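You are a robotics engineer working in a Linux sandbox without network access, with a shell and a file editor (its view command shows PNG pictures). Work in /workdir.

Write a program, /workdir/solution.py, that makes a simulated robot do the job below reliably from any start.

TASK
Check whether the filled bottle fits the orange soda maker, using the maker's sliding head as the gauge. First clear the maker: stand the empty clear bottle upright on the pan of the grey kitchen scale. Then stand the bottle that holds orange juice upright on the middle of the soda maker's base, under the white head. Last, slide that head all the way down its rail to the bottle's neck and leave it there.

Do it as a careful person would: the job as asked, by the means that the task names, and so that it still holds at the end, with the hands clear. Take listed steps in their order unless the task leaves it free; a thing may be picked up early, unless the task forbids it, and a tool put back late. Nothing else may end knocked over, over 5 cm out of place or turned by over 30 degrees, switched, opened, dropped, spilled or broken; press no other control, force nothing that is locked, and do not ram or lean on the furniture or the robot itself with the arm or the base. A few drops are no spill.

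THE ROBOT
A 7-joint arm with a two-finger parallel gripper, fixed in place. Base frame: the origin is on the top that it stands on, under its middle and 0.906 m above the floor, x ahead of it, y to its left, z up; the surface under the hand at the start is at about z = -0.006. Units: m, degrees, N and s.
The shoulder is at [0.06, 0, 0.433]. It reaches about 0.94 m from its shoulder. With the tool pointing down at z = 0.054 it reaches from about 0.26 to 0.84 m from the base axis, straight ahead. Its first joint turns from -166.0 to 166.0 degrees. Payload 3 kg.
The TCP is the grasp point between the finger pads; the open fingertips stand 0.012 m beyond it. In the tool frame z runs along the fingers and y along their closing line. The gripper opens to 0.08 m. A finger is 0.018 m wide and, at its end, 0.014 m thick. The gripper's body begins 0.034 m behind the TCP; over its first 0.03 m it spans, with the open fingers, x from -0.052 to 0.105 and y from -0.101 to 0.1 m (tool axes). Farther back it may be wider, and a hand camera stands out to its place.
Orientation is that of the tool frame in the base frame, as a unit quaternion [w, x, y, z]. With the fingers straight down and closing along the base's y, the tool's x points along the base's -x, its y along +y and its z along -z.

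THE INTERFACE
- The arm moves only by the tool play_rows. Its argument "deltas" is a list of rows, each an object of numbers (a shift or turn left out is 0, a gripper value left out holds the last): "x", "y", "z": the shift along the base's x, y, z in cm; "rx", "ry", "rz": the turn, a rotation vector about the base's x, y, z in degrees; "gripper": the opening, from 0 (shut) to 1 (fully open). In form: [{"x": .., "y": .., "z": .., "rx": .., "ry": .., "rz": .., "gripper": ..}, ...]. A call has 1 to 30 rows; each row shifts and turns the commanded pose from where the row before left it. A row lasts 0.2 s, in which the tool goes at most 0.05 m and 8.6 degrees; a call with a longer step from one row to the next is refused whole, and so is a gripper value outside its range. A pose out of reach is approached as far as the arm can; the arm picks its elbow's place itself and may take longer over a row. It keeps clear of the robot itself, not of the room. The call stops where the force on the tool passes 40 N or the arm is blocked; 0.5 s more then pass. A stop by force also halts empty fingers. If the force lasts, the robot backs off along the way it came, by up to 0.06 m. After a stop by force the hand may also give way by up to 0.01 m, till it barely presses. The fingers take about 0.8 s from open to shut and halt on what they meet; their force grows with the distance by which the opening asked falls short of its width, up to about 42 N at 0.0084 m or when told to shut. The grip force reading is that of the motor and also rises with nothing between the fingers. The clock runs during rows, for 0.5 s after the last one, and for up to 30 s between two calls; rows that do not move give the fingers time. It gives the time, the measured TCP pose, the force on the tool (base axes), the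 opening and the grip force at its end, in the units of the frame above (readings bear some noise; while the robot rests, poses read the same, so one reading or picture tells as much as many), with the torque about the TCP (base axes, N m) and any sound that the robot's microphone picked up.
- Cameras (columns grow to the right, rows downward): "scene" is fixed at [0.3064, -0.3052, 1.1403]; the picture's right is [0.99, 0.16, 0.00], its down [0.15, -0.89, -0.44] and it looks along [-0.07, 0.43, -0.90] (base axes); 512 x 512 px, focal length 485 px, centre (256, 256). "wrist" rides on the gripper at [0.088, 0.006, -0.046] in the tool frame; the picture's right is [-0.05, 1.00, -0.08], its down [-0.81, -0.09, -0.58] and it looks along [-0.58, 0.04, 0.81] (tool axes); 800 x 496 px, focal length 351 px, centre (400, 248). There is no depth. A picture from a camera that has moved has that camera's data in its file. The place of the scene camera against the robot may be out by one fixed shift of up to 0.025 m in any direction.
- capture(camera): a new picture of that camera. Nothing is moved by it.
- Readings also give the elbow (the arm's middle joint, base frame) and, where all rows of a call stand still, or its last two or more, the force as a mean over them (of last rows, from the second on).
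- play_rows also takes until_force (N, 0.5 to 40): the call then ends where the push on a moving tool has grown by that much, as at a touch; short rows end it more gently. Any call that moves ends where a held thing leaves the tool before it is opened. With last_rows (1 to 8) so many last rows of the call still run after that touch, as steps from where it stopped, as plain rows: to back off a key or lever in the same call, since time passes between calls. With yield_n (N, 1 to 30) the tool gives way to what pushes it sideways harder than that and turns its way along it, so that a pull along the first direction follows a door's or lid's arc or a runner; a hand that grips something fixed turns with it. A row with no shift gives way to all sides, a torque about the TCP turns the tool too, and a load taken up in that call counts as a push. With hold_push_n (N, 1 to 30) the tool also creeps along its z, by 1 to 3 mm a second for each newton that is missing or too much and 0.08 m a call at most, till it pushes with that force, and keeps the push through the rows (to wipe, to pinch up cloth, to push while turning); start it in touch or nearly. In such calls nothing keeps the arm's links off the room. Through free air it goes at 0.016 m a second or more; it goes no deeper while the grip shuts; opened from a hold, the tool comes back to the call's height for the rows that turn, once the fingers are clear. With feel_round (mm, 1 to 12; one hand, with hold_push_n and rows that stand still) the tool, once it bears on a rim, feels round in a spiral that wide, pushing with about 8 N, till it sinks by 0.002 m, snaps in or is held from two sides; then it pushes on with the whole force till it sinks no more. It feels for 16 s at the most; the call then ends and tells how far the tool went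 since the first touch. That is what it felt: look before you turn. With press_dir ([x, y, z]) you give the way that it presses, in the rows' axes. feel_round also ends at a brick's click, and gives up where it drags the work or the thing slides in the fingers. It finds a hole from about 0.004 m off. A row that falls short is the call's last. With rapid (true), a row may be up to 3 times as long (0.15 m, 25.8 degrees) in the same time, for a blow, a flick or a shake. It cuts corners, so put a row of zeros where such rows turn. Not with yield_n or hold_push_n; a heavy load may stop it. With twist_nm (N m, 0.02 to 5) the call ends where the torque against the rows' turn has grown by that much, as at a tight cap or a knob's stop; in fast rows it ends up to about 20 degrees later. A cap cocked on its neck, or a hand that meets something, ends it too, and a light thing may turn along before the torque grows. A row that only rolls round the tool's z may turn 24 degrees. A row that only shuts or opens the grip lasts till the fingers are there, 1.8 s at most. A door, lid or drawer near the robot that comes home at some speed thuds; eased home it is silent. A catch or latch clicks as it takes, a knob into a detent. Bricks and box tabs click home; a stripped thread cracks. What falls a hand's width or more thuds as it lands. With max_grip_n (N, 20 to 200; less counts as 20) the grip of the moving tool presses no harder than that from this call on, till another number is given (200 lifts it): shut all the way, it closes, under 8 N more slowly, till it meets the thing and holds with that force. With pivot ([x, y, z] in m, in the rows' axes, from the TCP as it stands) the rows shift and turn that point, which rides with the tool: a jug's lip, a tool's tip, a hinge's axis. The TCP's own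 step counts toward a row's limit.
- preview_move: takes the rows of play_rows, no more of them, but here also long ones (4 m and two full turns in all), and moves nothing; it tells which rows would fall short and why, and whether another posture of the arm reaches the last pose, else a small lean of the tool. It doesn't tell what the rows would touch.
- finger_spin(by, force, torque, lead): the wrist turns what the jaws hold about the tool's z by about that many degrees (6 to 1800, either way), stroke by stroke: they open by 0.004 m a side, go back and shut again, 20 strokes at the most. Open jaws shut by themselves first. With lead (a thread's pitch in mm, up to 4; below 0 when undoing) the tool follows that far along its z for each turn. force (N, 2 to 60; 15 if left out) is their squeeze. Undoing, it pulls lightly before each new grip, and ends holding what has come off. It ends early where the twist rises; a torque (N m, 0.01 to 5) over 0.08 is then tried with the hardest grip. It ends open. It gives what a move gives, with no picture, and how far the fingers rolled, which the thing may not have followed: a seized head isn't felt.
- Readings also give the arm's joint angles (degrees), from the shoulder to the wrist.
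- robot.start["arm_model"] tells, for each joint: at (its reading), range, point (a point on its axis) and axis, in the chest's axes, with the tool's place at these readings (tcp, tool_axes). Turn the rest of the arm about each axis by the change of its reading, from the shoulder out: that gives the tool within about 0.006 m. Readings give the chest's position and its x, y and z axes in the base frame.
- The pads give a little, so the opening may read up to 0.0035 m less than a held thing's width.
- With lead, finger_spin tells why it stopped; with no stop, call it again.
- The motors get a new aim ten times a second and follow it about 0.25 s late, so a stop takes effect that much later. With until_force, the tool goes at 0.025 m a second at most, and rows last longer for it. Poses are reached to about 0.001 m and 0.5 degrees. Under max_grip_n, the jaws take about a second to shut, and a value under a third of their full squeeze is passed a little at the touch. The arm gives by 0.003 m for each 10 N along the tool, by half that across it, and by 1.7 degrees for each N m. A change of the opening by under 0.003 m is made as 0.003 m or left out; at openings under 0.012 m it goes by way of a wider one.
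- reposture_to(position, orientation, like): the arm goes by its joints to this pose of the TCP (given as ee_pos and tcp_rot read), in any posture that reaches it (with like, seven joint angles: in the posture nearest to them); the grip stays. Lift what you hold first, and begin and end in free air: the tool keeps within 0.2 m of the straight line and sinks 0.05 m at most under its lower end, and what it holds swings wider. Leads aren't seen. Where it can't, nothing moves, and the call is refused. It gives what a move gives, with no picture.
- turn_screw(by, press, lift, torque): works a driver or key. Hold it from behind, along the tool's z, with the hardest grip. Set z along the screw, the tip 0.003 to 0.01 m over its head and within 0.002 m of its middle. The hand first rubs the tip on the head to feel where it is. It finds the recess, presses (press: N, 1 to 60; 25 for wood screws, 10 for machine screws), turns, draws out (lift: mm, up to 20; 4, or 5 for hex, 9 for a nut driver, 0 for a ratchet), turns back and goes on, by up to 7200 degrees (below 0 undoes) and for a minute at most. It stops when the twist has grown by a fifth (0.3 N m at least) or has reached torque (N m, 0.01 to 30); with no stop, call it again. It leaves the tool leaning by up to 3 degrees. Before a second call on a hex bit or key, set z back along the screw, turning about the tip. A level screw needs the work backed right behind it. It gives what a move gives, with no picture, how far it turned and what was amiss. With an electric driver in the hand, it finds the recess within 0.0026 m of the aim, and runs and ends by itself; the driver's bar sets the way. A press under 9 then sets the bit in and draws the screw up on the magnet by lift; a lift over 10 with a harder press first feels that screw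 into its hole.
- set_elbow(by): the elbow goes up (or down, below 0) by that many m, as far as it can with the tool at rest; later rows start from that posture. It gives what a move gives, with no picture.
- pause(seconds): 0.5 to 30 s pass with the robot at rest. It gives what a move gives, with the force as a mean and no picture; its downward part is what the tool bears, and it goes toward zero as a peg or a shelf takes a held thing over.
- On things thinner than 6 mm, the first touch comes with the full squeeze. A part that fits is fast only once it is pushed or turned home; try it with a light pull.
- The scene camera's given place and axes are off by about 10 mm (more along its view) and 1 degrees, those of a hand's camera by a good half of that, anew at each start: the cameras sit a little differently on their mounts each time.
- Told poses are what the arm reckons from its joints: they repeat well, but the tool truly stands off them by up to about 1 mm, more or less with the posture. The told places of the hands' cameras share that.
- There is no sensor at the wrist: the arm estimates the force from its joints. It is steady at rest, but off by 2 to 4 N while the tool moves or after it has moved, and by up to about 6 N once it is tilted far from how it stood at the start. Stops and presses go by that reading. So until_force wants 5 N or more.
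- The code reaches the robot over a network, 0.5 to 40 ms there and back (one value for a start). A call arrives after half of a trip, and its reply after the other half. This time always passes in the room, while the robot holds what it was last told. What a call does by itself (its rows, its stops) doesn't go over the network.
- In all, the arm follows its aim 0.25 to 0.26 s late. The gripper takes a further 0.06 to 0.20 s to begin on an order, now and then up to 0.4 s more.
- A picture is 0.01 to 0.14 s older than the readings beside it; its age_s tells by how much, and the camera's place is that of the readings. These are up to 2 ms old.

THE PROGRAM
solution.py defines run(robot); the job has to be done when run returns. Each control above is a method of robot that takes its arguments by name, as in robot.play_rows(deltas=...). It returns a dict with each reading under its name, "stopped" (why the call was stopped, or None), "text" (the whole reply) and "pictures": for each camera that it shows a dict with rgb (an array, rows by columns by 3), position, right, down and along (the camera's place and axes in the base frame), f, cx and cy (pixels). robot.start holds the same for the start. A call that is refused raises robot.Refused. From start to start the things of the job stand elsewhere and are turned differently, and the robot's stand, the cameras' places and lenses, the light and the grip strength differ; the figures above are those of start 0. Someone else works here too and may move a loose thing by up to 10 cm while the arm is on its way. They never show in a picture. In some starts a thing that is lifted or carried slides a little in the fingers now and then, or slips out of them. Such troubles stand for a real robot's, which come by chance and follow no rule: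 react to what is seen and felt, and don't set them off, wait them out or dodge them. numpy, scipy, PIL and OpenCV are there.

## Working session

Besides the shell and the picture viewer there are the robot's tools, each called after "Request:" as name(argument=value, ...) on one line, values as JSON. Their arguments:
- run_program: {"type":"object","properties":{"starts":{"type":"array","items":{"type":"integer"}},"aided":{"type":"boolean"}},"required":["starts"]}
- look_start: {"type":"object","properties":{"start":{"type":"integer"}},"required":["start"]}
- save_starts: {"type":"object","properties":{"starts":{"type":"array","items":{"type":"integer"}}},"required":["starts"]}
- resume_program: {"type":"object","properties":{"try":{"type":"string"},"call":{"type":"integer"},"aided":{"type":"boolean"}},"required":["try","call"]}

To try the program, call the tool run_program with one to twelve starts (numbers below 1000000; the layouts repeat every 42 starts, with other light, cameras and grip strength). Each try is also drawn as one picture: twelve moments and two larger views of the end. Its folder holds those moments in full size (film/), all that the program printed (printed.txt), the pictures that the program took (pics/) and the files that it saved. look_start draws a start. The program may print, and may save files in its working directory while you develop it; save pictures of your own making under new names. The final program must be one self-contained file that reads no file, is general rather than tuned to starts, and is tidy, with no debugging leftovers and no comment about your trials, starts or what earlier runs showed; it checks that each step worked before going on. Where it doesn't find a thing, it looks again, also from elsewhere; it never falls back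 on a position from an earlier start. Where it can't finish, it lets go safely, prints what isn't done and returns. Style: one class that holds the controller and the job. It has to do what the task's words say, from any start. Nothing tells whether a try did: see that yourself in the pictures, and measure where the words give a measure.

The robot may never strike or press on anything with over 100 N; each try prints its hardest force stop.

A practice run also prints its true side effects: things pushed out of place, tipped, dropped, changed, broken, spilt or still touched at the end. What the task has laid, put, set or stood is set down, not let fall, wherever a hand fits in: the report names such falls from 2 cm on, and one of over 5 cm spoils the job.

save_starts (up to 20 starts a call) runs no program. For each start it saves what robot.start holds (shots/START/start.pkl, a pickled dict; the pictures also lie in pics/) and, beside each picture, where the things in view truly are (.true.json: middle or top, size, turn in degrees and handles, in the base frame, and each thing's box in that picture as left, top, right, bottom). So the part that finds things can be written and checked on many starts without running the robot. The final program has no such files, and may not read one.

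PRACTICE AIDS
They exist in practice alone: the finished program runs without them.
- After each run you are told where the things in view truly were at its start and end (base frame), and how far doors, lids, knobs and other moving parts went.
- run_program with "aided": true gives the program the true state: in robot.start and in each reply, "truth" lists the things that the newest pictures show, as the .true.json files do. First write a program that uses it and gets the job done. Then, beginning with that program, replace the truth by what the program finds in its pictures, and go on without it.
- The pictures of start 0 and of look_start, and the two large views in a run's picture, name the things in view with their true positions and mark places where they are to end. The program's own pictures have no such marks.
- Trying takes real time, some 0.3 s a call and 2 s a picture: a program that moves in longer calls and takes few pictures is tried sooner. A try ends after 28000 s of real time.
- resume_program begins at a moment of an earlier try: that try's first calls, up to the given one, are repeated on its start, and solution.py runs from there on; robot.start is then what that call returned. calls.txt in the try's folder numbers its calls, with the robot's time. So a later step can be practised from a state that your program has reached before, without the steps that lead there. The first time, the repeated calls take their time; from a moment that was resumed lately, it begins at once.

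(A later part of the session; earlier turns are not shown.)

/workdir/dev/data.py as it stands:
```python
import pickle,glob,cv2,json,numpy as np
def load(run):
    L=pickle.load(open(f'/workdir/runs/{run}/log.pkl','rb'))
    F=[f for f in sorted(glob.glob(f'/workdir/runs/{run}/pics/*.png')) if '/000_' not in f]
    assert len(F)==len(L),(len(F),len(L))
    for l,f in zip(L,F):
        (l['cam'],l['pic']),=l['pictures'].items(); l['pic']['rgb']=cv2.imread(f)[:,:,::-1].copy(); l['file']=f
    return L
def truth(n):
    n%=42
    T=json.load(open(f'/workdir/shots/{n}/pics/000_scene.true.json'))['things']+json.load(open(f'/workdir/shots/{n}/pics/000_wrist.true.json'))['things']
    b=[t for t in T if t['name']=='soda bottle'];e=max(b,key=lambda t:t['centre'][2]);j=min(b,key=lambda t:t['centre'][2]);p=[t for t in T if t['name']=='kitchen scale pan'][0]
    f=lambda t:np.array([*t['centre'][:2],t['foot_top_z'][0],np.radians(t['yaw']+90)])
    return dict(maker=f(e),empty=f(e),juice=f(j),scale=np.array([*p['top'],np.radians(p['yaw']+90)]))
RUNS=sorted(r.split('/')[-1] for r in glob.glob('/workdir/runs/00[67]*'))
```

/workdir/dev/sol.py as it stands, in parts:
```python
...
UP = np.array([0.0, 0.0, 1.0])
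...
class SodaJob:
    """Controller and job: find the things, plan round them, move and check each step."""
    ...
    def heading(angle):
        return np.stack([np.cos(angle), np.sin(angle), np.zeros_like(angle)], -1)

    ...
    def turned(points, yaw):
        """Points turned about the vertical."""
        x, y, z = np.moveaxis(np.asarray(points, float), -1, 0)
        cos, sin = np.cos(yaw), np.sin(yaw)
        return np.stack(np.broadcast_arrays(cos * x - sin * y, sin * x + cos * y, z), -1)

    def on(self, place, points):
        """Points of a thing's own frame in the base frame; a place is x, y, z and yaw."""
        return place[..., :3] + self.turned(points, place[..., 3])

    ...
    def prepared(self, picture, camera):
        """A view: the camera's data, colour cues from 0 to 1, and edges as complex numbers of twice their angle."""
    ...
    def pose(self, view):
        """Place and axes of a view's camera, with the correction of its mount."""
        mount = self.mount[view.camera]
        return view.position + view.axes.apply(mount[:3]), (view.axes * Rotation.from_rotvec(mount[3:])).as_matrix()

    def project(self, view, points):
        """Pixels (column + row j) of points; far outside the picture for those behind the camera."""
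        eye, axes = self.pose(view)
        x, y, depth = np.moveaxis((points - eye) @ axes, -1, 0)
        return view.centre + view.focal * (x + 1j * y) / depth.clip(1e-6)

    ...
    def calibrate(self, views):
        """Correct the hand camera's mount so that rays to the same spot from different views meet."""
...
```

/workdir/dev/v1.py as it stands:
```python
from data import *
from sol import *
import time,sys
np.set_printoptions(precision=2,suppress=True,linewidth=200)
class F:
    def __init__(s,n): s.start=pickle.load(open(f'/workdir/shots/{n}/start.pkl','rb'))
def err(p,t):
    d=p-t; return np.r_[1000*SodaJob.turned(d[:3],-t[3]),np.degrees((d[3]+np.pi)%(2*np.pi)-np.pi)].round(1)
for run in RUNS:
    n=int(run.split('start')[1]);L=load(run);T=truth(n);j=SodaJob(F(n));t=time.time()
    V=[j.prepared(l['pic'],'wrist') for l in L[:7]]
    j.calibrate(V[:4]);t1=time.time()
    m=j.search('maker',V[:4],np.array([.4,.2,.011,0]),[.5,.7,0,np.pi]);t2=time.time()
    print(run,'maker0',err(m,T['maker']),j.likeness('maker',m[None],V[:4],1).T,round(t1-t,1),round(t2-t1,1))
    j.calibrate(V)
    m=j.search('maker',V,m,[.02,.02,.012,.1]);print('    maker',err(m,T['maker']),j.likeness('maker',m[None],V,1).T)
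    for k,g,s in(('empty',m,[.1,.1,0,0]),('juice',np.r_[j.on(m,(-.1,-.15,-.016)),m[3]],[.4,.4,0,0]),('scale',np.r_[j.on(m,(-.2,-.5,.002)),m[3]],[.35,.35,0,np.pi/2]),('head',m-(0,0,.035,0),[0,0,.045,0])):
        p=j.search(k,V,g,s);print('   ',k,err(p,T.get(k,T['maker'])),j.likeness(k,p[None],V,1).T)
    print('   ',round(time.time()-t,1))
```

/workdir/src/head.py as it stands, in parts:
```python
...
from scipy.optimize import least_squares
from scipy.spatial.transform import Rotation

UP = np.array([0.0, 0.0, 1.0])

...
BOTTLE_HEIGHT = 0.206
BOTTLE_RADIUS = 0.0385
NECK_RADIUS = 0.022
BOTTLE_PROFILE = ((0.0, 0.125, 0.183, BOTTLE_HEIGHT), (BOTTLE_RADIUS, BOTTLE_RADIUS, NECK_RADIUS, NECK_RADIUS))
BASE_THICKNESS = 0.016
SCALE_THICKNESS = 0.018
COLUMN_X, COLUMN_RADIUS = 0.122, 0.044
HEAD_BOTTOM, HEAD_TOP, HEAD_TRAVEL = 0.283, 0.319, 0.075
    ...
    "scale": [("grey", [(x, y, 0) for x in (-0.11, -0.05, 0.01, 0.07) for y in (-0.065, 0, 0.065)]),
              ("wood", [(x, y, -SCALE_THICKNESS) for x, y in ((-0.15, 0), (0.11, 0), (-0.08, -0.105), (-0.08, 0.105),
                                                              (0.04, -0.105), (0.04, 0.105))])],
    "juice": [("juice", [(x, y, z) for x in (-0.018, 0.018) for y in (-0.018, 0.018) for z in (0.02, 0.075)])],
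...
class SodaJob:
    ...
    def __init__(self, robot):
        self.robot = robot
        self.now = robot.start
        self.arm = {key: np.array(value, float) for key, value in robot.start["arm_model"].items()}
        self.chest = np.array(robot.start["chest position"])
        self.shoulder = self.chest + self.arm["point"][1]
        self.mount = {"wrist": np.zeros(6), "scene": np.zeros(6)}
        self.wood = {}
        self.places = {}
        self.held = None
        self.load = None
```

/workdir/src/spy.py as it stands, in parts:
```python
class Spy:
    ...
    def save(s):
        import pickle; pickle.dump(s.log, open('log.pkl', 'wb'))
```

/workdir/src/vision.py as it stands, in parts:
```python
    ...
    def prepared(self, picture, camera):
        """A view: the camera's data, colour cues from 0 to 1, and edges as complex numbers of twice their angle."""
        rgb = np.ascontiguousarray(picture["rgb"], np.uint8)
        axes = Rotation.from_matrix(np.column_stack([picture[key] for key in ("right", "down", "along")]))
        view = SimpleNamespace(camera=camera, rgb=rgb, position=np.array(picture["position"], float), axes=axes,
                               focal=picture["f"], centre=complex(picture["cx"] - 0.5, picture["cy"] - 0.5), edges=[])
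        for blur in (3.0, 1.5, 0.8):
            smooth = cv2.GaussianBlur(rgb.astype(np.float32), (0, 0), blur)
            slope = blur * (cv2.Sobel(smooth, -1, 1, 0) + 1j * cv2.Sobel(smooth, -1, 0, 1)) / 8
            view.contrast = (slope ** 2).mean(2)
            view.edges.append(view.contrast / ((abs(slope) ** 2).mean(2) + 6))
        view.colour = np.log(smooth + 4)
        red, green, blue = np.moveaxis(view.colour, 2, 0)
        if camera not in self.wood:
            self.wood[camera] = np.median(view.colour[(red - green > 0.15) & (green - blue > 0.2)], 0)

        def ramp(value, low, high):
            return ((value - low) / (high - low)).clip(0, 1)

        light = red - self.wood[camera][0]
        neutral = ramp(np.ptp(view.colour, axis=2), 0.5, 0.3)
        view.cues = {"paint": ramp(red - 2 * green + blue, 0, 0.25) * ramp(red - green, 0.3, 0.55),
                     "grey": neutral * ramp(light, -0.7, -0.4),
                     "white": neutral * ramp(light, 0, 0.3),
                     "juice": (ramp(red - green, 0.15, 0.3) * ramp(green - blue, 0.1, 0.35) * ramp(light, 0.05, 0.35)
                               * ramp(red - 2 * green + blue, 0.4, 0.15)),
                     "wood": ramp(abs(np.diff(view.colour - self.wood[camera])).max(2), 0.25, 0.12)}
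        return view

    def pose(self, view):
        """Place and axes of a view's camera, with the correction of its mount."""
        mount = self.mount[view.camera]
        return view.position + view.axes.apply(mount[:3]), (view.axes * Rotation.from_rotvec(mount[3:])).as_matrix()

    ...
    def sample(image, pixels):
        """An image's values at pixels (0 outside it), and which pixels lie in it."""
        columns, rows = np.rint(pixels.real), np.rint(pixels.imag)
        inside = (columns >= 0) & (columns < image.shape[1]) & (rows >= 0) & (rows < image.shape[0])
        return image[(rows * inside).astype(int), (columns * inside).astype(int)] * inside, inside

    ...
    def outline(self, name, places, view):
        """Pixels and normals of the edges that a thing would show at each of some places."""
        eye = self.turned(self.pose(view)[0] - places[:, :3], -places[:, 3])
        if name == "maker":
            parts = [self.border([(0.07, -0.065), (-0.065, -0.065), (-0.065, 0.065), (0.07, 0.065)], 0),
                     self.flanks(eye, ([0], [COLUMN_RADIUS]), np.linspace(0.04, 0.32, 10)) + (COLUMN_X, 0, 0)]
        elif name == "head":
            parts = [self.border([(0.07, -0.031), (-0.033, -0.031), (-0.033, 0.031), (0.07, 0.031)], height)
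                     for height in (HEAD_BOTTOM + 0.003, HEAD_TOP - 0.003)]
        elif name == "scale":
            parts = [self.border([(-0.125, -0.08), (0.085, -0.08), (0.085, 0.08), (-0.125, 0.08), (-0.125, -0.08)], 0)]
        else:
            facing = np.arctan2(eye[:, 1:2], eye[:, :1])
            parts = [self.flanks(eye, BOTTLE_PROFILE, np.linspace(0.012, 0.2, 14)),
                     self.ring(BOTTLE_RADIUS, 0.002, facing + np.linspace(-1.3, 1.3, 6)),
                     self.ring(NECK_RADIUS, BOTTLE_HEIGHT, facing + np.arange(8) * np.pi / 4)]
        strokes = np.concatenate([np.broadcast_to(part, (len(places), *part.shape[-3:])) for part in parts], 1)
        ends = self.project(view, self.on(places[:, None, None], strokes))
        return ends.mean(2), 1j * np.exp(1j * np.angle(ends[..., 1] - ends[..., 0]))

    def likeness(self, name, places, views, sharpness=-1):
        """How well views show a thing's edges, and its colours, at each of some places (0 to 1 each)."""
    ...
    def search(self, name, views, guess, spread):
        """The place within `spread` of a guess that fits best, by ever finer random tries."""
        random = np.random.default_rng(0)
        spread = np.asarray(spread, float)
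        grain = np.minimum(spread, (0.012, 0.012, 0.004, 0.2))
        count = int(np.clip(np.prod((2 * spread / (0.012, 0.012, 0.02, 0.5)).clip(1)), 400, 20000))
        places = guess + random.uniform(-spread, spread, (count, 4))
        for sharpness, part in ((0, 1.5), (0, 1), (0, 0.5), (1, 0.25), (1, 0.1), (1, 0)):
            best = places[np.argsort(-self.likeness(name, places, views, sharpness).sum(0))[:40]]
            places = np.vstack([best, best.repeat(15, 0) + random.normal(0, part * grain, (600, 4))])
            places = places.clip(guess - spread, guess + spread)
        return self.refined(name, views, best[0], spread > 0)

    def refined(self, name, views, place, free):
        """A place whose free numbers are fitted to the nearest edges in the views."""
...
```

```bash
cd /workdir/dev && cat > common.py <<'E'
from data import *
from sol import *
import time,sys,os
np.set_printoptions(precision=2,suppress=True,linewidth=200)
class F:
    def __init__(s,n): s.start=pickle.load(open(f'/workdir/shots/{n%42}/start.pkl','rb'))
def err(p,t):
    d=p-t; return np.r_[1000*SodaJob.turned(d[:3],-t[3]),np.degrees((d[3]+np.pi)%(2*np.pi)-np.pi)].round(1)
def each(runs=RUNS):
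    for run in runs:
        n=int(run.split('start')[1]);L=load(run);T=truth(n);j=SodaJob(F(n))
        V=[j.prepared(l['pic'],'wrist') for l in L[:7]]
        f=f'/workdir/runs/{run}/mount.npy'
        if os.path.exists(f): j.mount['wrist']=np.load(f)
        else: j.calibrate(V);np.save(f,j.mount['wrist'])
        yield run,L,T,j,V
E
cat > v2.py <<'E'
from common import *
acc={}
def samp(j,v,P):
    uv=j.project(v,P);return cv2.remap(v.rgb.astype('f'),uv.real.astype('f'),uv.imag.astype('f'),1,borderValue=(np.nan,)*3)
for run,L,T,j,V in each():
    X,Y=np.meshgrid(np.arange(-.15,.15,.0005),np.arange(-.11,.11,.0005))
    for k,z,vs in(('scale',0,V[:3]),('maker',0,V[4:]),('head',.319,V[4:])):
        P=j.on(T.get(k,T['maker']),np.stack([X,Y,X*0+z],-1))
        acc.setdefault(k,[]).extend(samp(j,v,P) for v in vs)
    for k,c,vs,z0 in(('col',j.on(T['maker'],(.122,0,0)),V[4:5],.22),('col2',j.on(T['maker'],(.122,0,0)),V[5:6],.22),('bot',T['empty'][:3],[j.prepared(l['pic'],'wrist') for l in L if l['tag']=='pre empty' and l['cam']=='wrist'],.1)):
        for v in vs:
            d=j.pose(v)[0]-c;s=np.cross(d,UP);s/=np.linalg.norm(s)
            acc.setdefault(k,[]).append(samp(j,v,c+(X[...,None]+z0)*UP+Y[...,None]*s))
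ims=[]
for k,a in acc.items():
    m=np.nan_to_num(np.nanmean(a,0));im=(m[:,:,::-1]*1.3).clip(0,255).astype('u1').copy()
    for i in range(0,600,20): cv2.line(im,(i,0),(i,12 if (i-300)%100==0 else 5),(0,255,0))
    for i in range(0,440,20): cv2.line(im,(0,i),(12 if (i-220)%100==0 else 5,i),(0,255,0))
    ims.append(im)
    def pk(g,ax):
        from scipy.signal import find_peaks
        g=np.linalg.norm(np.gradient(g,axis=0),axis=1);i=find_peaks(g,height=g.max()*.25)[0];return [(round(ax[a]*1000,1),round(float(g[a]),1)) for a in i]
    print(k,'x',np.array(pk(m[300:320].mean(0) if k in('scale','maker') else m[200:240].mean(0),X[0])).tolist(),'y',np.array(pk(m[:,190:210].mean(1) if k in('scale','maker') else m[:,330:340].mean(1),Y[:,0])).tolist())
cv2.imwrite('m.png',np.vstack([np.hstack(ims[:3]),np.hstack(ims[3:])]))
E
python v2.py 2>&1 | grep -v Warn | cut -c1-400
```

```text
  m=np.nan_to_num(np.nanmean(a,0));im=(m[:,:,::-1]*1.3).clip(0,255).astype('u1').copy()
scale x [[-127.5, 25.5], [92.5, 23.7]] y [[-84.5, 14.9], [85.0, 19.5]]
maker x [[-78.0, 2.6], [-67.0, 8.2], [-65.0, 9.1], [-15.0, 2.4], [34.5, 2.3], [64.0, 2.3]] y [[-64.0, 14.1], [65.0, 12.1]]
head x [[-129.0, 2.5], [-116.5, 2.6], [-102.0, 3.1], [-95.5, 3.8], [-61.5, 7.6], [-56.5, 5.5], [-46.5, 6.5], [-44.5, 5.8], [-36.5, 2.6], [-33.5, 3.0], [-32.0, 3.0], [62.5, 6.5], [68.0, 8.4], [71.0, 9.5], [73.0, 8.5], [74.5, 8.5]] y [[-102.0, 4.3], [-98.0, 6.3], [-92.5, 4.5], [-84.0, 5.7], [-64.0, 12.5], [-61.0, 4.2], [-53.5, 4.7], [-47.5, 5.4], [-41.0, 8.0], [-40.0, 8.2], [-38.0, 8.9], [-31.0, 7.5
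col x [[102.0, 5.3], [104.0, 4.3], [115.5, 6.2], [125.0, 7.2], [127.5, 6.2], [129.0, 7.1], [132.0, 3.8], [134.5, 11.2], [136.5, 8.0], [140.0, 4.8], [141.5, 5.3], [144.5, 3.1]] y [[-48.5, 14.2], [-46.5, 17.3], [21.5, 17.0]]
col2 x [[86.5, 52.4], [118.0, 59.1], [122.5, 81.8], [125.0, 29.8], [127.0, 62.9], [130.0, 37.5], [137.0, 53.9], [139.5, 41.8], [147.0, 111.1]] y [[-45.5, 12.5], [-25.5, 6.4], [-20.0, 24.0], [-17.0, 9.2], [-13.0, 6.9], [93.0, 19.1], [98.0, 11.0], [103.5, 8.8]]
bot x [[-30.5, 109.9], [-21.0, 56.9], [-17.0, 57.9]] y [[-77.5, 6.0], [-41.5, 19.6], [41.5, 20.0], [42.5, 21.7], [82.0, 8.2], [94.5, 11.2], [95.5, 8.3], [97.5, 6.4], [100.5, 6.8], [101.5, 7.8], [104.0, 8.7], [106.0, 9.6]]
```

View /workdir/dev/m.png

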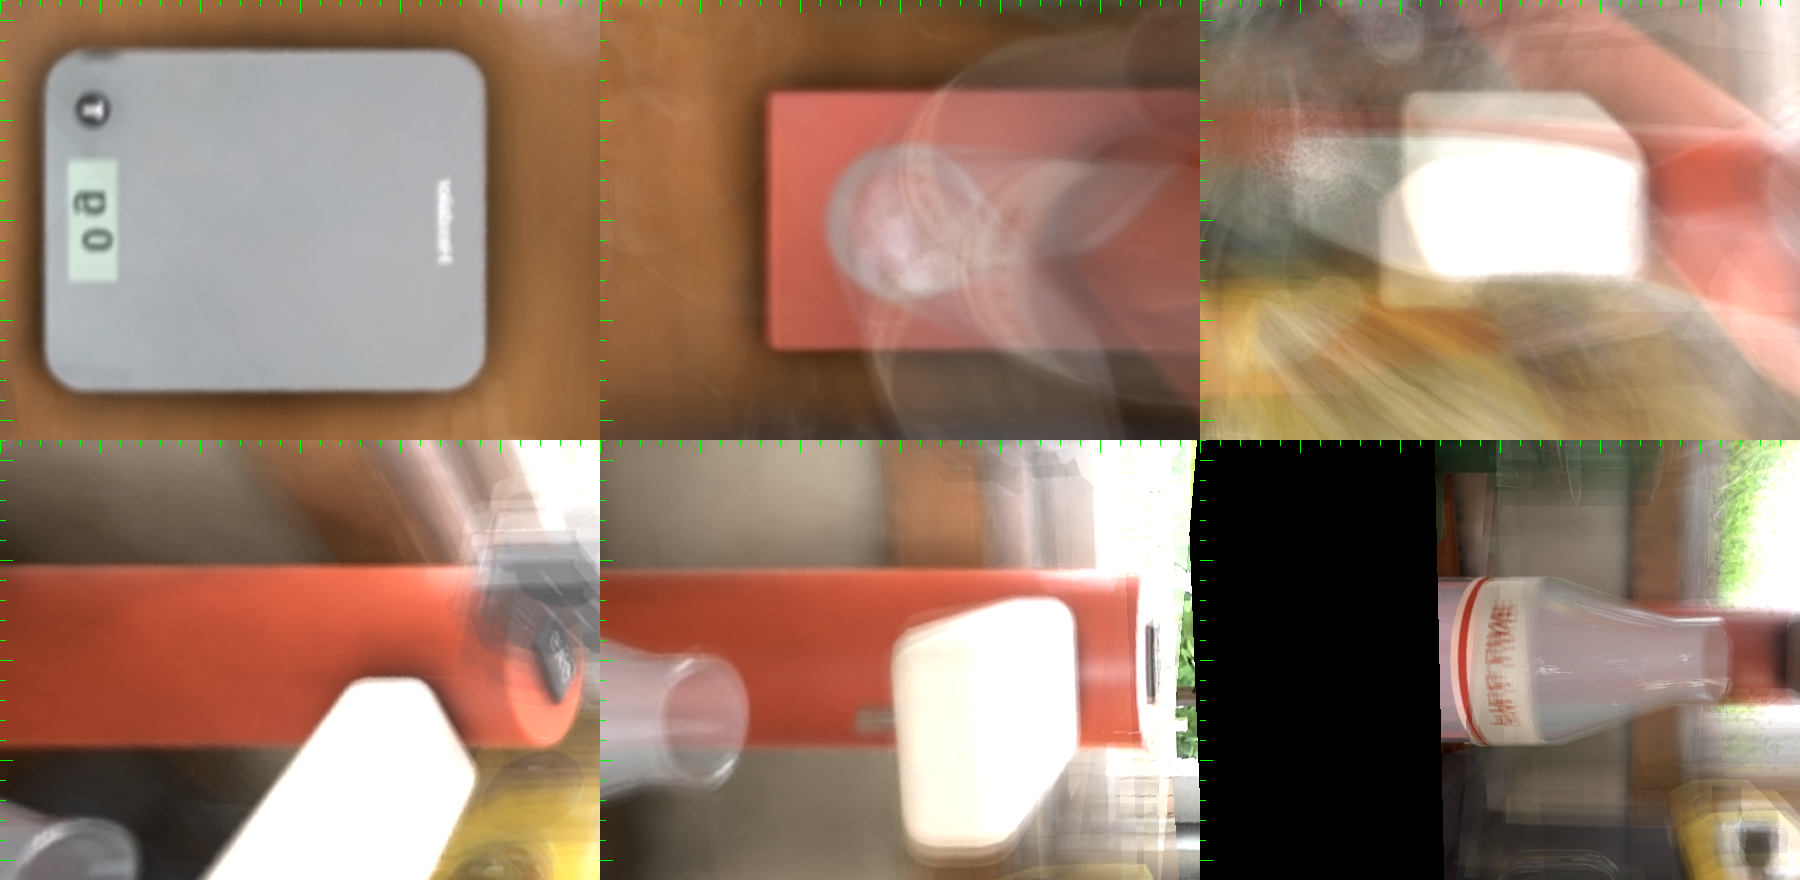

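```bash
cd /workdir && python - <<'E'
s=open('/workdir/src/head.py').read()
s=s.replace("COLUMN_X, COLUMN_RADIUS = 0.122, 0.044","COLUMN_X, COLUMN_RADIUS = 0.125, 0.044")
s=s.replace("""((-0.15, 0), (0.11, 0), (-0.08, -0.105), (-0.08, 0.105),
                                                              (0.04, -0.105), (0.04, 0.105))""","""((-0.15, 0), (0.115, 0), (-0.08, -0.11), (-0.08, 0.11),
                                                              (0.04, -0.11), (0.04, 0.11))""")
open('/workdir/src/head.py','w').write(s)
s=open('/workdir/src/vision.py').read()
s=s.replace("[(-0.125, -0.08), (0.085, -0.08), (0.085, 0.08), (-0.125, 0.08), (-0.125, -0.08)]","[(-0.128, -0.085), (0.092, -0.085), (0.092, 0.085), (-0.128, 0.085), (-0.128, -0.085)]")
open('/workdir/src/vision.py','w').write(s)
E
cat src/head.py src/motion.py src/vision.py > dev/sol.py
cat > dev/v3.py <<'E'
from common import *
E={}
for run,L,T,j,V in each():
    for k in('maker','empty','juice','scale','head'):
        t=T.get(k,T['maker']);p=j.search(k,V,t,[.01,.01,.01,.05*(k in('maker','scale'))]);E.setdefault(k,[]).append(np.r_[err(p,t),j.likeness(k,p[None],V,1)[:,0]])
for k,e in E.items(): print(k,np.mean(e,0),np.std(e,0),np.array(e)[:,2])
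E
cd dev && python v3.py
```

```text
maker [-0.23  0.15 -2.92 -0.35  0.58  0.75] [1.47 0.77 1.1  0.45 0.02 0.04] [-2.8 -1.  -2.4 -3.4 -2.6 -4.  -2.5 -4.5 -1.6 -4.4]
empty [-0.22 -0.07  3.12  0.    0.64  0.  ] [1.18 0.82 1.04 0.   0.05 0.  ] [2.7 4.7 5.  2.3 3.1 3.9 3.1 2.  2.6 1.8]
juice [ 0.1  -0.31  2.95  0.    0.61  0.67] [0.59 0.73 1.72 0.   0.04 0.21] [1.2 5.6 3.6 2.5 1.8 6.3 3.2 1.2 2.9 1.2]
scale [ 0.24  0.19 -2.46 -0.1   0.75  0.9 ] [0.71 0.49 1.8  0.42 0.02 0.03] [-2.  -1.1 -1.3 -0.8 -0.9 -1.9 -6.6 -4.4 -1.7 -3.9]
head [ 0.77 -0.63  0.64  0.    0.41  0.92] [0.98 0.89 1.31 0.   0.07 0.09] [ 0.   3.1  3.  -0.3 -0.2  1.5  0.  -0.4  0.1 -0.4]
```

```bash
cd /workdir/dev && cat > v4.py <<'E'
from common import *
Z=np.arange(-.005,.22,.0005);R=np.arange(.012,.048,.0005)
A=[];B=[];C=[]
for run,L,T,j,V in each():
    for k in('empty','juice'):
        for v in V[4:]+[j.prepared(l['pic'],'wrist') for l in L if l['tag']=='pre '+k and l['cam']=='wrist'][:1]:
            e=j.pose(v)[0]-T[k][:3];ph=np.arctan2(e[1],e[0]);d=np.hypot(*e[:2])
            if e[2]<.2 or (d>.15 and e[2]/d<1.7):
              for s in(-1,1):
                P=T[k][:3]+(R[:,None]*j.heading(ph+s*np.arccos(R/d)))[:,None]+Z[:,None]*UP
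                x,i=j.sample(abs(v.edges[2]),j.project(v,P));(A if e[2]<.2 else C).append(np.where(i,x,np.nan))
            if e[2]>.2:
              for a in np.arange(0,6.28,.4):
                P=T[k][:3]+(R[:,None]*j.heading(ph+a))[:,None]+Z[:,None]*UP;p=j.project(v,P);n=1j*np.exp(1j*np.angle(j.project(v,P+.001*j.heading(ph+a+np.pi/2))-p))
                x,i=j.sample(v.edges[2],p);B.append(np.where(i,(x/n**2).real.clip(0)**2,np.nan))
ims=[]
for a in(A,C,B):
    m=np.nan_to_num(np.nanmean(a,0));ims.append(cv2.resize((m/m.max()*255).astype('u1'),None,fx=4,fy=4))
    if a is not B: print([(round(Z[i]*1000),round(float(R[m[:,i-2:i+3].mean(1).argmax()])*1000,1)) for i in range(10,440,10)])
print([(Z[lo+np.unravel_index(m[:,lo:hi].argmax(),m[:,lo:hi].shape)[1]].round(4),R[np.unravel_index(m[:,lo:hi].argmax(),m[:,lo:hi].shape)[0]].round(4)) for lo,hi in((0,60),(150,200),(400,450))])
cv2.imwrite('m.png',np.vstack(ims))
E
python -W ignore v4.py
```

```text
[(0, 12.0), (5, 12.0), (10, 12.0), (15, 12.0), (20, 12.0), (25, 12.0), (30, 12.0), (35, 12.0), (40, 12.0), (45, 12.0), (50, 12.0), (55, 12.0), (60, 12.0), (65, 12.0), (70, 19.0), (75, 38.0), (80, 13.0), (85, 38.0), (90, 39.0), (95, 39.5), (100, 40.5), (105, 40.5), (110, 40.5), (115, 40.5), (120, 40.5), (125, 39.5), (130, 38.0), (135, 38.5), (140, 36.5), (145, 35.0), (150, 33.5), (155, 32.0), (160, 30.0), (165, 28.0), (170, 25.5), (175, 24.0), (180, 22.5), (185, 21.0), (190, 21.5), (195, 21.5), (200, 19.0), (205, 21.5), (210, 18.0)]
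[(0, 39.5), (5, 39.5), (10, 39.5), (15, 39.5), (20, 39.5), (25, 39.5), (30, 39.5), (35, 39.5), (40, 40.0), (45, 40.5), (50, 40.0), (55, 40.5), (60, 35.0), (65, 34.5), (70, 35.5), (75, 36.0), (80, 38.0), (85, 38.0), (90, 39.5), (95, 39.0), (100, 39.0), (105, 39.5), (110, 39.5), (115, 39.5), (120, 39.5), (125, 39.5), (130, 40.0), (135, 40.5), (140, 39.0), (145, 37.5), (150, 36.0), (155, 33.5), (160, 32.0), (165, 30.0), (170, 29.0), (175, 27.0), (180, 24.5), (185, 23.0), (190, 21.5), (195, 21.0), (200, 21.0), (205, 21.5), (210, 21.5)]
[(np.float64(0.0055), np.float64(0.0395)), (np.float64(0.093), np.float64(0.039)), (np.float64(0.207), np.float64(0.0215))]
```

View /workdir/dev/m.png

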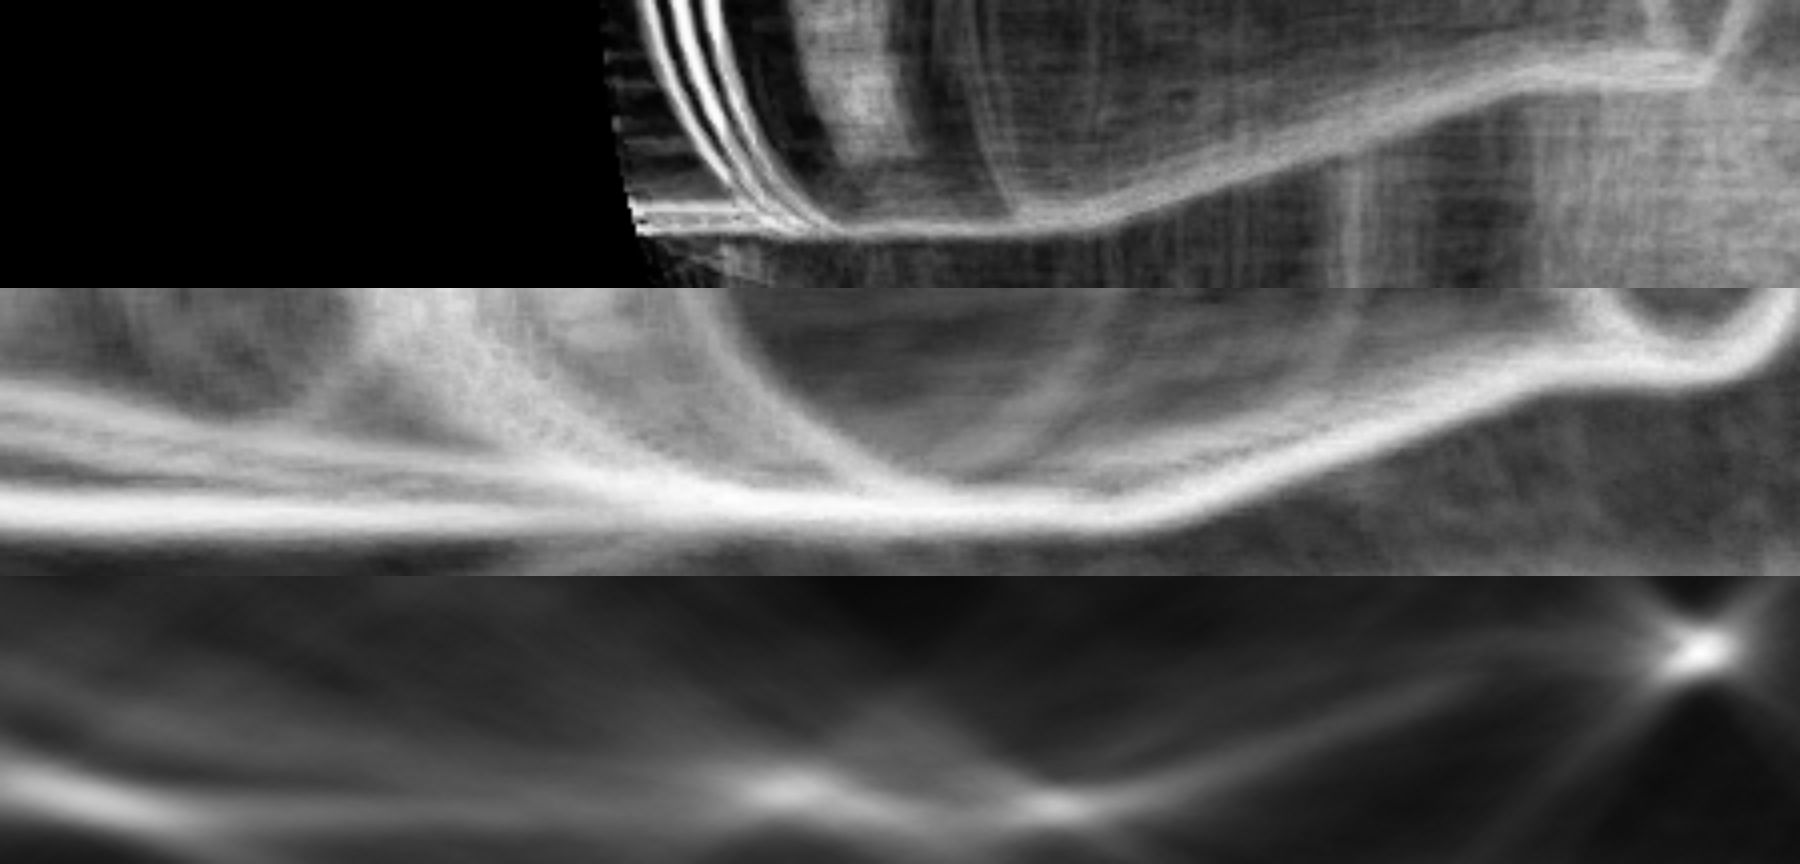

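```bash
cd /workdir && python - <<'E'
s=open('/workdir/src/head.py').read()
s=s.replace("BOTTLE_RADIUS = 0.0385","BOTTLE_RADIUS = 0.04").replace("NECK_RADIUS = 0.022","NECK_RADIUS = 0.0215").replace("(0.0, 0.125, 0.183, BOTTLE_HEIGHT)","(0.0, 0.13, 0.185, BOTTLE_HEIGHT)")
open('/workdir/src/head.py','w').write(s)
s=open('/workdir/src/vision.py').read()
s=s.replace("(-0.128, -0.085)], 0)","(-0.128, -0.085)], -0.002)").replace("(0.07, 0.065)], 0)","(0.07, 0.065)], -0.003)").replace("BOTTLE_RADIUS, 0.002,","BOTTLE_RADIUS, 0.004,")
open('/workdir/src/vision.py','w').write(s)
E
cat src/head.py src/motion.py src/vision.py > dev/sol.py; cd dev; python v3.py
cat > v5.py <<'E'
from common import *
rows=[]
for run,L,T,j,V in each(['007_start2','007_start25','007_start29']):
    print(np.exp(j.wood['wrist']))
    for v in(V[3],V[6]):
        c=np.dstack([v.cues['wood'],v.cues['juice'],v.cues['paint']])*255
        rows.append(cv2.resize(np.vstack([v.rgb[:,:,::-1],c.astype('u1')]),None,fx=.7,fy=.7))
cv2.imwrite('m.png',np.vstack([np.hstack(rows[::2]),np.hstack(rows[1::2])]))
E
python v5.py
```

```text
maker [-0.23  0.14  0.04 -0.37  0.58  0.75] [1.45 0.78 1.12 0.43 0.02 0.03] [-0.   1.8  0.8 -0.5  0.4 -1.   0.6 -1.7  1.4 -1.4]
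empty [0.18 0.23 1.94 0.   0.71 0.  ] [1.17 0.78 1.   0.   0.04 0.  ] [1.4 3.4 3.9 1.5 1.8 2.6 1.6 0.7 1.7 0.8]
juice [ 0.2  -0.31  1.6   0.    0.67  0.67] [0.7  0.8  1.11 0.   0.04 0.21] [1.2 3.  3.2 0.9 0.7 3.2 1.2 0.4 2.  0.2]
scale [ 0.24  0.17 -0.44 -0.07  0.75  0.91] [0.71 0.47 1.81 0.41 0.02 0.03] [ 0.1  0.9  0.7  1.2  1.1  0.2 -4.6 -2.4  0.3 -1.9]
head [ 0.77 -0.63  0.64  0.    0.41  0.92] [0.98 0.89 1.31 0.   0.07 0.09] [ 0.   3.1  3.  -0.3 -0.2  1.5  0.  -0.4  0.1 -0.4]
[162.64 118.69  84.19]
[124.81  96.59  57.11]
[143.65  83.13  55.24]
```

View /workdir/dev/m.png

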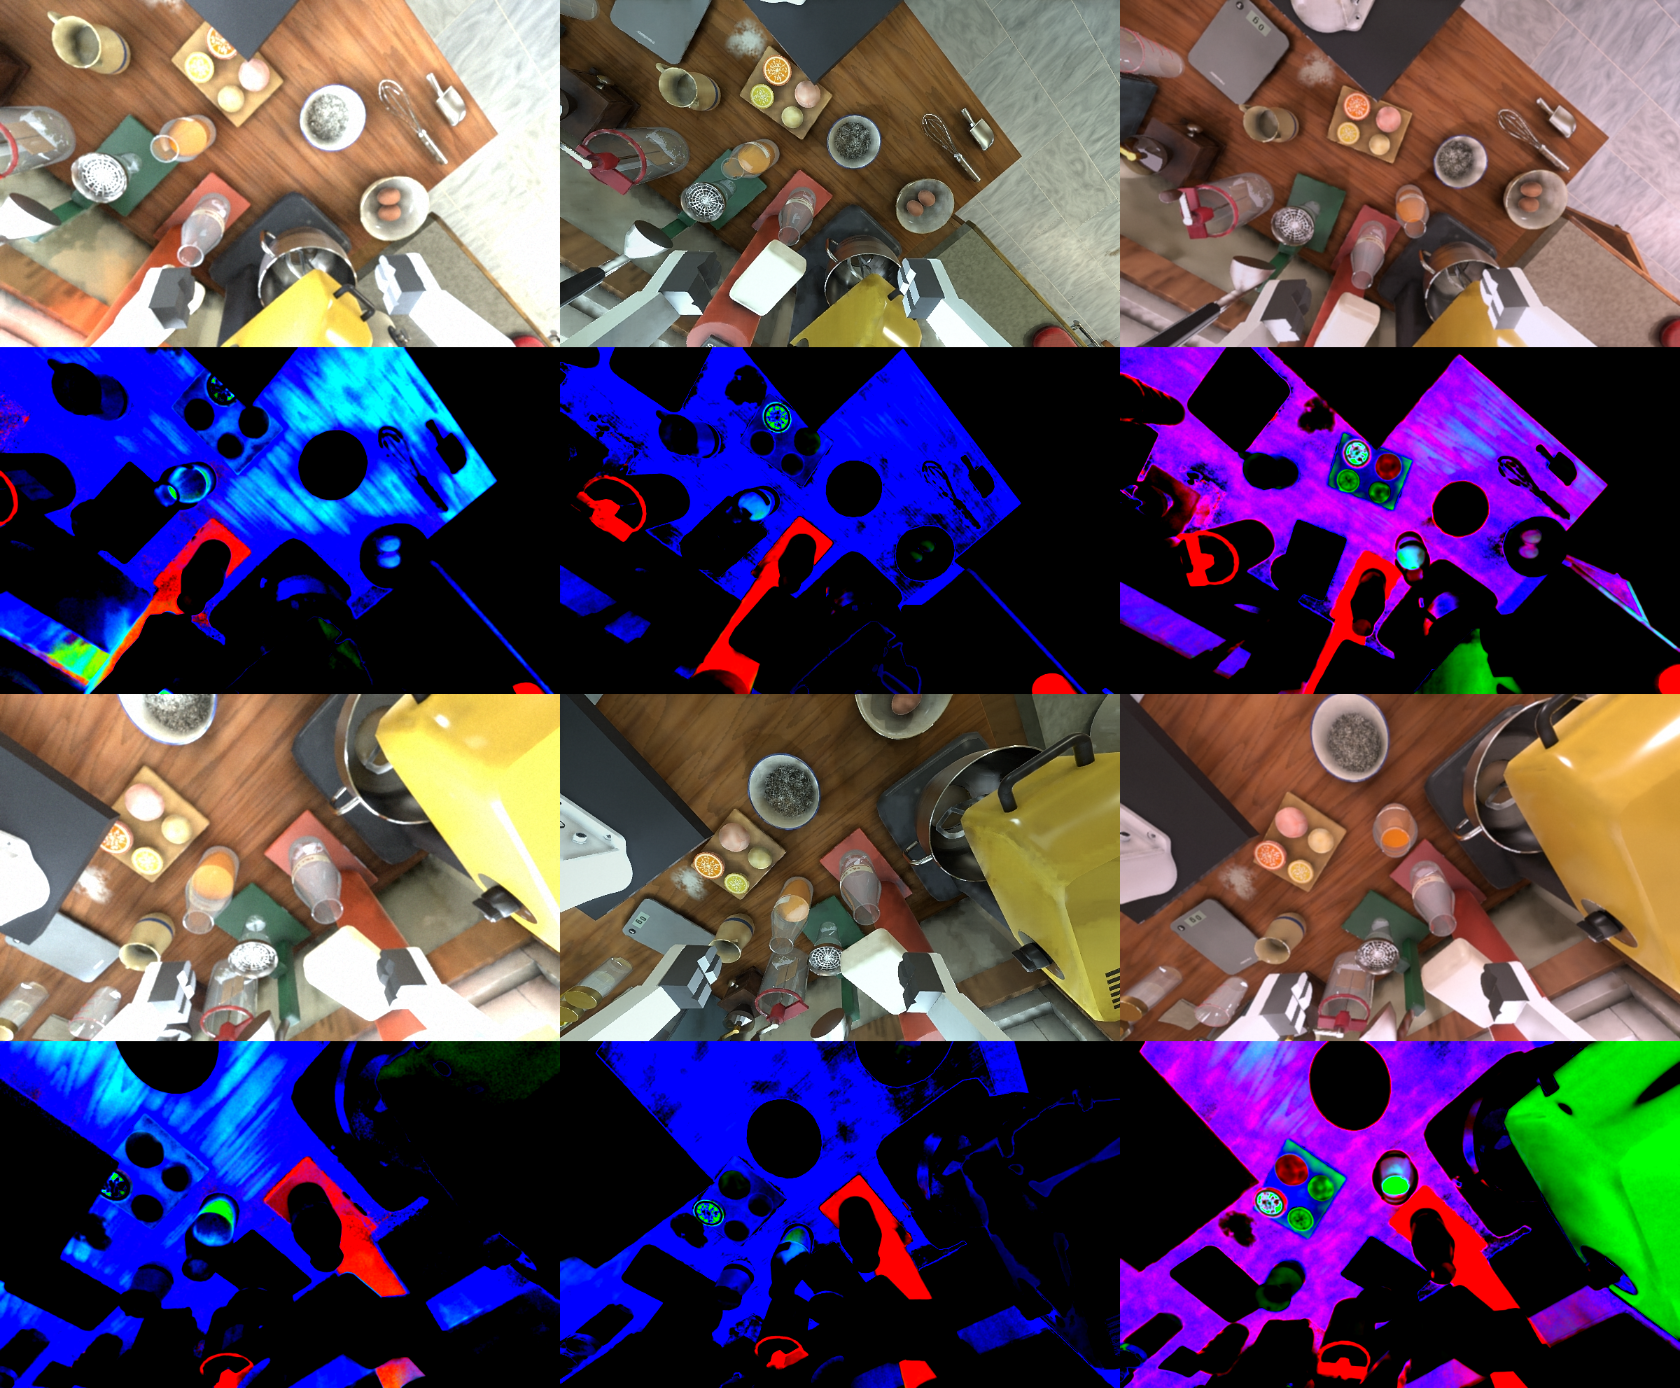

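```bash
cd /workdir && python - <<'E'
s=open('/workdir/src/vision.py').read()
a=s.index("        view.colour = np.log(smooth + 4)");b=s.index("    def pose(self")
s=s[:a]+'''        view.cues = self.cues(np.log(smooth + 4), camera)
        return view

    def cues(self, colour, camera):
        """Colour cues from log colours. A camera's cast and the worktop's tint are taken from its first picture."""
        def ramp(value, low, high):
            return ((value - low) / (high - low)).clip(0, 1)

        def mode(tint):
            tints = chroma[(light > np.log(40)) & (light < np.log(240))]
            for reach in (0.3, 0.2, 0.15, 0.1):
                tint = np.median(np.vstack([tint, tints[np.linalg.norm(tints - tint, axis=1) < reach]]), 0)
            return tint.astype(np.float32)

        chroma, light = -np.diff(colour), colour[..., 0]
        if camera not in self.tints:
            cast = mode((0, 0))
            self.tints[camera] = cast, mode(cast + (0.4, 0.4))
        cast, worktop = self.tints[camera]
        wood = ramp(abs(chroma - worktop).max(2), 0.25, 0.12)
        light = light - np.average(light, weights=wood + 1e-3)
        redness, yellowness = np.moveaxis(chroma - cast, 2, 0)
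        neutral = ramp(np.hypot(redness, yellowness), 0.3, 0.15)
        return {"wood": wood,
                "grey": neutral * ramp(light, -0.7, -0.4),
                "white": neutral * ramp(light, 0, 0.3),
                "paint": ramp(redness, 0.25, 0.5) * ramp(redness - yellowness, 0.05, 0.25),
                "juice": (ramp(np.minimum(redness, yellowness), 0.1, 0.25) * ramp(redness - yellowness, 0.35, 0.15)
                          * ramp(light, -0.1, 0.25))}

'''+s[b:]
a=s.index("        random = np.random.default_rng(0)");b=s.index("        return self.refined(")
s=s[:a]+'''        spread = np.asarray(spread, float)
        grain = np.minimum(spread, (0.012, 0.012, 0.004, 0.2))
        count = int(np.clip(np.prod((2 * spread / (0.008, 0.008, 0.02, 0.5)).clip(1)), 400, 20000))
        places = guess + spread * (2 * qmc.Halton(4, seed=self.random).random(count) - 1)
        for sharpness, keep, part in ((0, 200, 1.5), (0, 100, 1), (0, 50, 0.5), (1, 20, 0.25), (1, 10, 0.1), (1, 1, 0)):
            best = places[np.argsort(-(2, 1) @ self.likeness(name, places, views, sharpness))[:keep]]
            places = np.vstack([best, self.random.normal(best.repeat(12, 0), part * grain)])
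            places = places.clip(guess - spread, guess + spread)
'''.replace("-(2, 1) @","(-2, -1) @")+s[b:]
open('/workdir/src/vision.py','w').write(s)
s=open('/workdir/src/head.py').read()
s=s.replace("self.wood = {}","self.tints = {}\n        self.random = np.random.default_rng(0)").replace("import Rotation\n","import Rotation\nfrom scipy.stats import qmc\n")
open('/workdir/src/head.py','w').write(s)
E
cat src/head.py src/motion.py src/vision.py > dev/sol.py; cd dev; sed -i "s/print(np.exp(j.wood\['wrist'\]))/print(j.tints)/" v5.py; python v5.py; python v1.py | paste - - - - - - - | sed 's/  */ /g;s/\t//g'
```

```text
{'wrist': (array([-0.07, -0.03], dtype=float32), array([0.32, 0.35], dtype=float32))}
{'wrist': (array([-0.15,  0.01], dtype=float32), array([0.27, 0.53], dtype=float32))}
{'wrist': (array([ 0.09, -0.06], dtype=float32), array([0.56, 0.41], dtype=float32))}
006_start3 maker0 [ 0.2 1.4 2. -0.5] [[0.56 0.72]] 1.7 1.5 maker [-0.8 0.7 -0.1 0. ] [[0.59 0.76]] empty [ 0.2 1.1 -0.1 0. ] [[0.75 0. ]] juice [-0.3 -0.1 -0.1 83. ] [[0.64 0.88]] scale [-1. 0.7 -0.1 -0.6] [[0.72 0.9 ]] head [-0.8 0.7 0.4 0. ] [[0.33 0.75]] 9.3
006_start4 maker0 [ 0.6 -4.2 2. 0.3] [[0.51 0.82]] 1.5 1.4 maker [ 1.2 -0.2 1.8 -0.8] [[0.54 0.78]] empty [ 1.6 0.3 1.8 -0.8] [[0.71 0. ]] juice [-0.1 1.3 1.8 60.2] [[0.71 0.96]] scale [ 0.6 -0.8 1.8 0.3] [[0.77 0.9 ]] head [ 1.2 -0.2 3. -0.8] [[0.38 0.92]] 8.5
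007_start1 maker0 [ 0.1 2.3 -3. -0.2] [[0.56 0.75]] 1.3 1.2 maker [-0.2 1.2 0.7 0.5] [[0.59 0.74]] empty [1. 1.8 0.7 0.5] [[0.65 0. ]] juice [ -0.2 -0.9 0.7 -115.5] [[0.65 0.85]] scale [1. 0.3 0.7 0.3] [[0.74 0.93]] head [-0.2 1.2 2.8 0.5] [[0.31 0.78]] 8.1
007_start11 maker0 [-5.6 -0.5 -2. -0.8] [[0.55 0.72]] 1.4 1.3 maker [-3.4 1.1 -0.7 -0.4] [[0.56 0.76]] empty [-1.8 1.8 -0.7 -0.4] [[0.64 0. ]] juice [ -0.5 -0.9 -0.7 119.6] [[0.7 0.79]] scale [-0.6 0.2 -0.7 0.3] [[0.75 0.86]] head [-3.4 1.1 0.4 -0.4] [[0.43 0.97]] 8.7
007_start15 maker0 [-0.3 -0.4 2. -0.6] [[0.62 0.78]] 1.4 1.3 maker [-1.6 -1.2 0.8 -0. ] [[0.61 0.8 ]] empty [-0.7 -0.7 0.8 -0. ] [[0.73 0. ]] juice [ 0.4 0.7 0.8 145. ] [[0.7 0.92]] scale [ 0.7 0.6 0.8 -0.5] [[0.71 0.83]] head [-1.6 -1.2 0.4 -0. ] [[0.42 0.95]] 8.8
007_start2 maker0 [-0.2 -1.4 -2. 1.2] [[0.54 0.65]] 1.5 1.3 maker [ 0.5 -0.1 -1.7 -0.4] [[0.62 0.74]] empty [ 1.6 1.1 -1.7 -0.4] [[0.74 0. ]] juice [ -0.6 -1.3 -1.7 -90.4] [[0.6 0.8]] scale [ 0.4 -0.2 -1.7 0.2] [[0.72 0.89]] head [ 0.5 -0.1 0.8 -0.4] [[0.32 0.87]] 9.0
007_start20 maker0 [ 1.4 -1.2 -3. -1.2] [[0.52 0.67]] 1.2 1.3 maker [ 1.3 -0.1 0.4 -1. ] [[0.57 0.72]] empty [ 2.1 -0.8 0.4 -1. ] [[0.68 0. ]] juice [ 1.6 -0.1 0.4 -8. ] [[0.65 0.81]] scale [0.9 1. 0.4 0.4] [[0.65 0.92]] head [ 1.3 -0.1 -0.6 -1. ] [[0.37 0.82]] 7.8
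007_start25 maker0 [ 2.2 0.8 4. -1. ] [[0.55 0.71]] 1.2 1.3 maker [ 1.7 1.1 -1.8 -0.7] [[0.59 0.78]] empty [ 1.9 1.3 -1.8 -0.7] [[0.6 0. ]] juice [ 1. 0.2 -1.8 -34.7] [[0.64 0.83]] scale [ 0.9 -0.1 -1.8 -0.5] [[0.77 0.94]] head [ 1.7 1.1 -0.6 -0.7] [[0.45 0.97]] 7.7
007_start29 maker0 [ 0.4 0.5 -1. -1.2] [[0.55 0.75]] 1.5 1.3 maker [-1. -0.5 1.4 -0.4] [[0.57 0.77]] empty [-0.1 -0.3 1.4 -0.4] [[0.73 0. ]] juice [-0.7 -0.5 1.4 -2.4] [[0.71 0.81]] scale [-0.6 0.4 1.4 0. ] [[0.77 0.96]] head [-1. -0.5 0.3 -0.4] [[0.36 0.96]] 8.6
007_start8 maker0 [ 2. 2.2 3. -1.9] [[0.46 0.81]] 1.1 1.3 maker [-0.3 0. -0.9 -0.4] [[0.55 0.81]] empty [ 0.8 0.7 -0.9 -0.4] [[0.62 0. ]] juice [ 0.5 -1.2 -0.9 -136.4] [[0.57 0.93]] scale [-0.2 0.8 -0.9 -0.5] [[0.77 0.95]] head [-0.3 0. 0.6 -0.4] [[0.52 0.86]] 7.8
```

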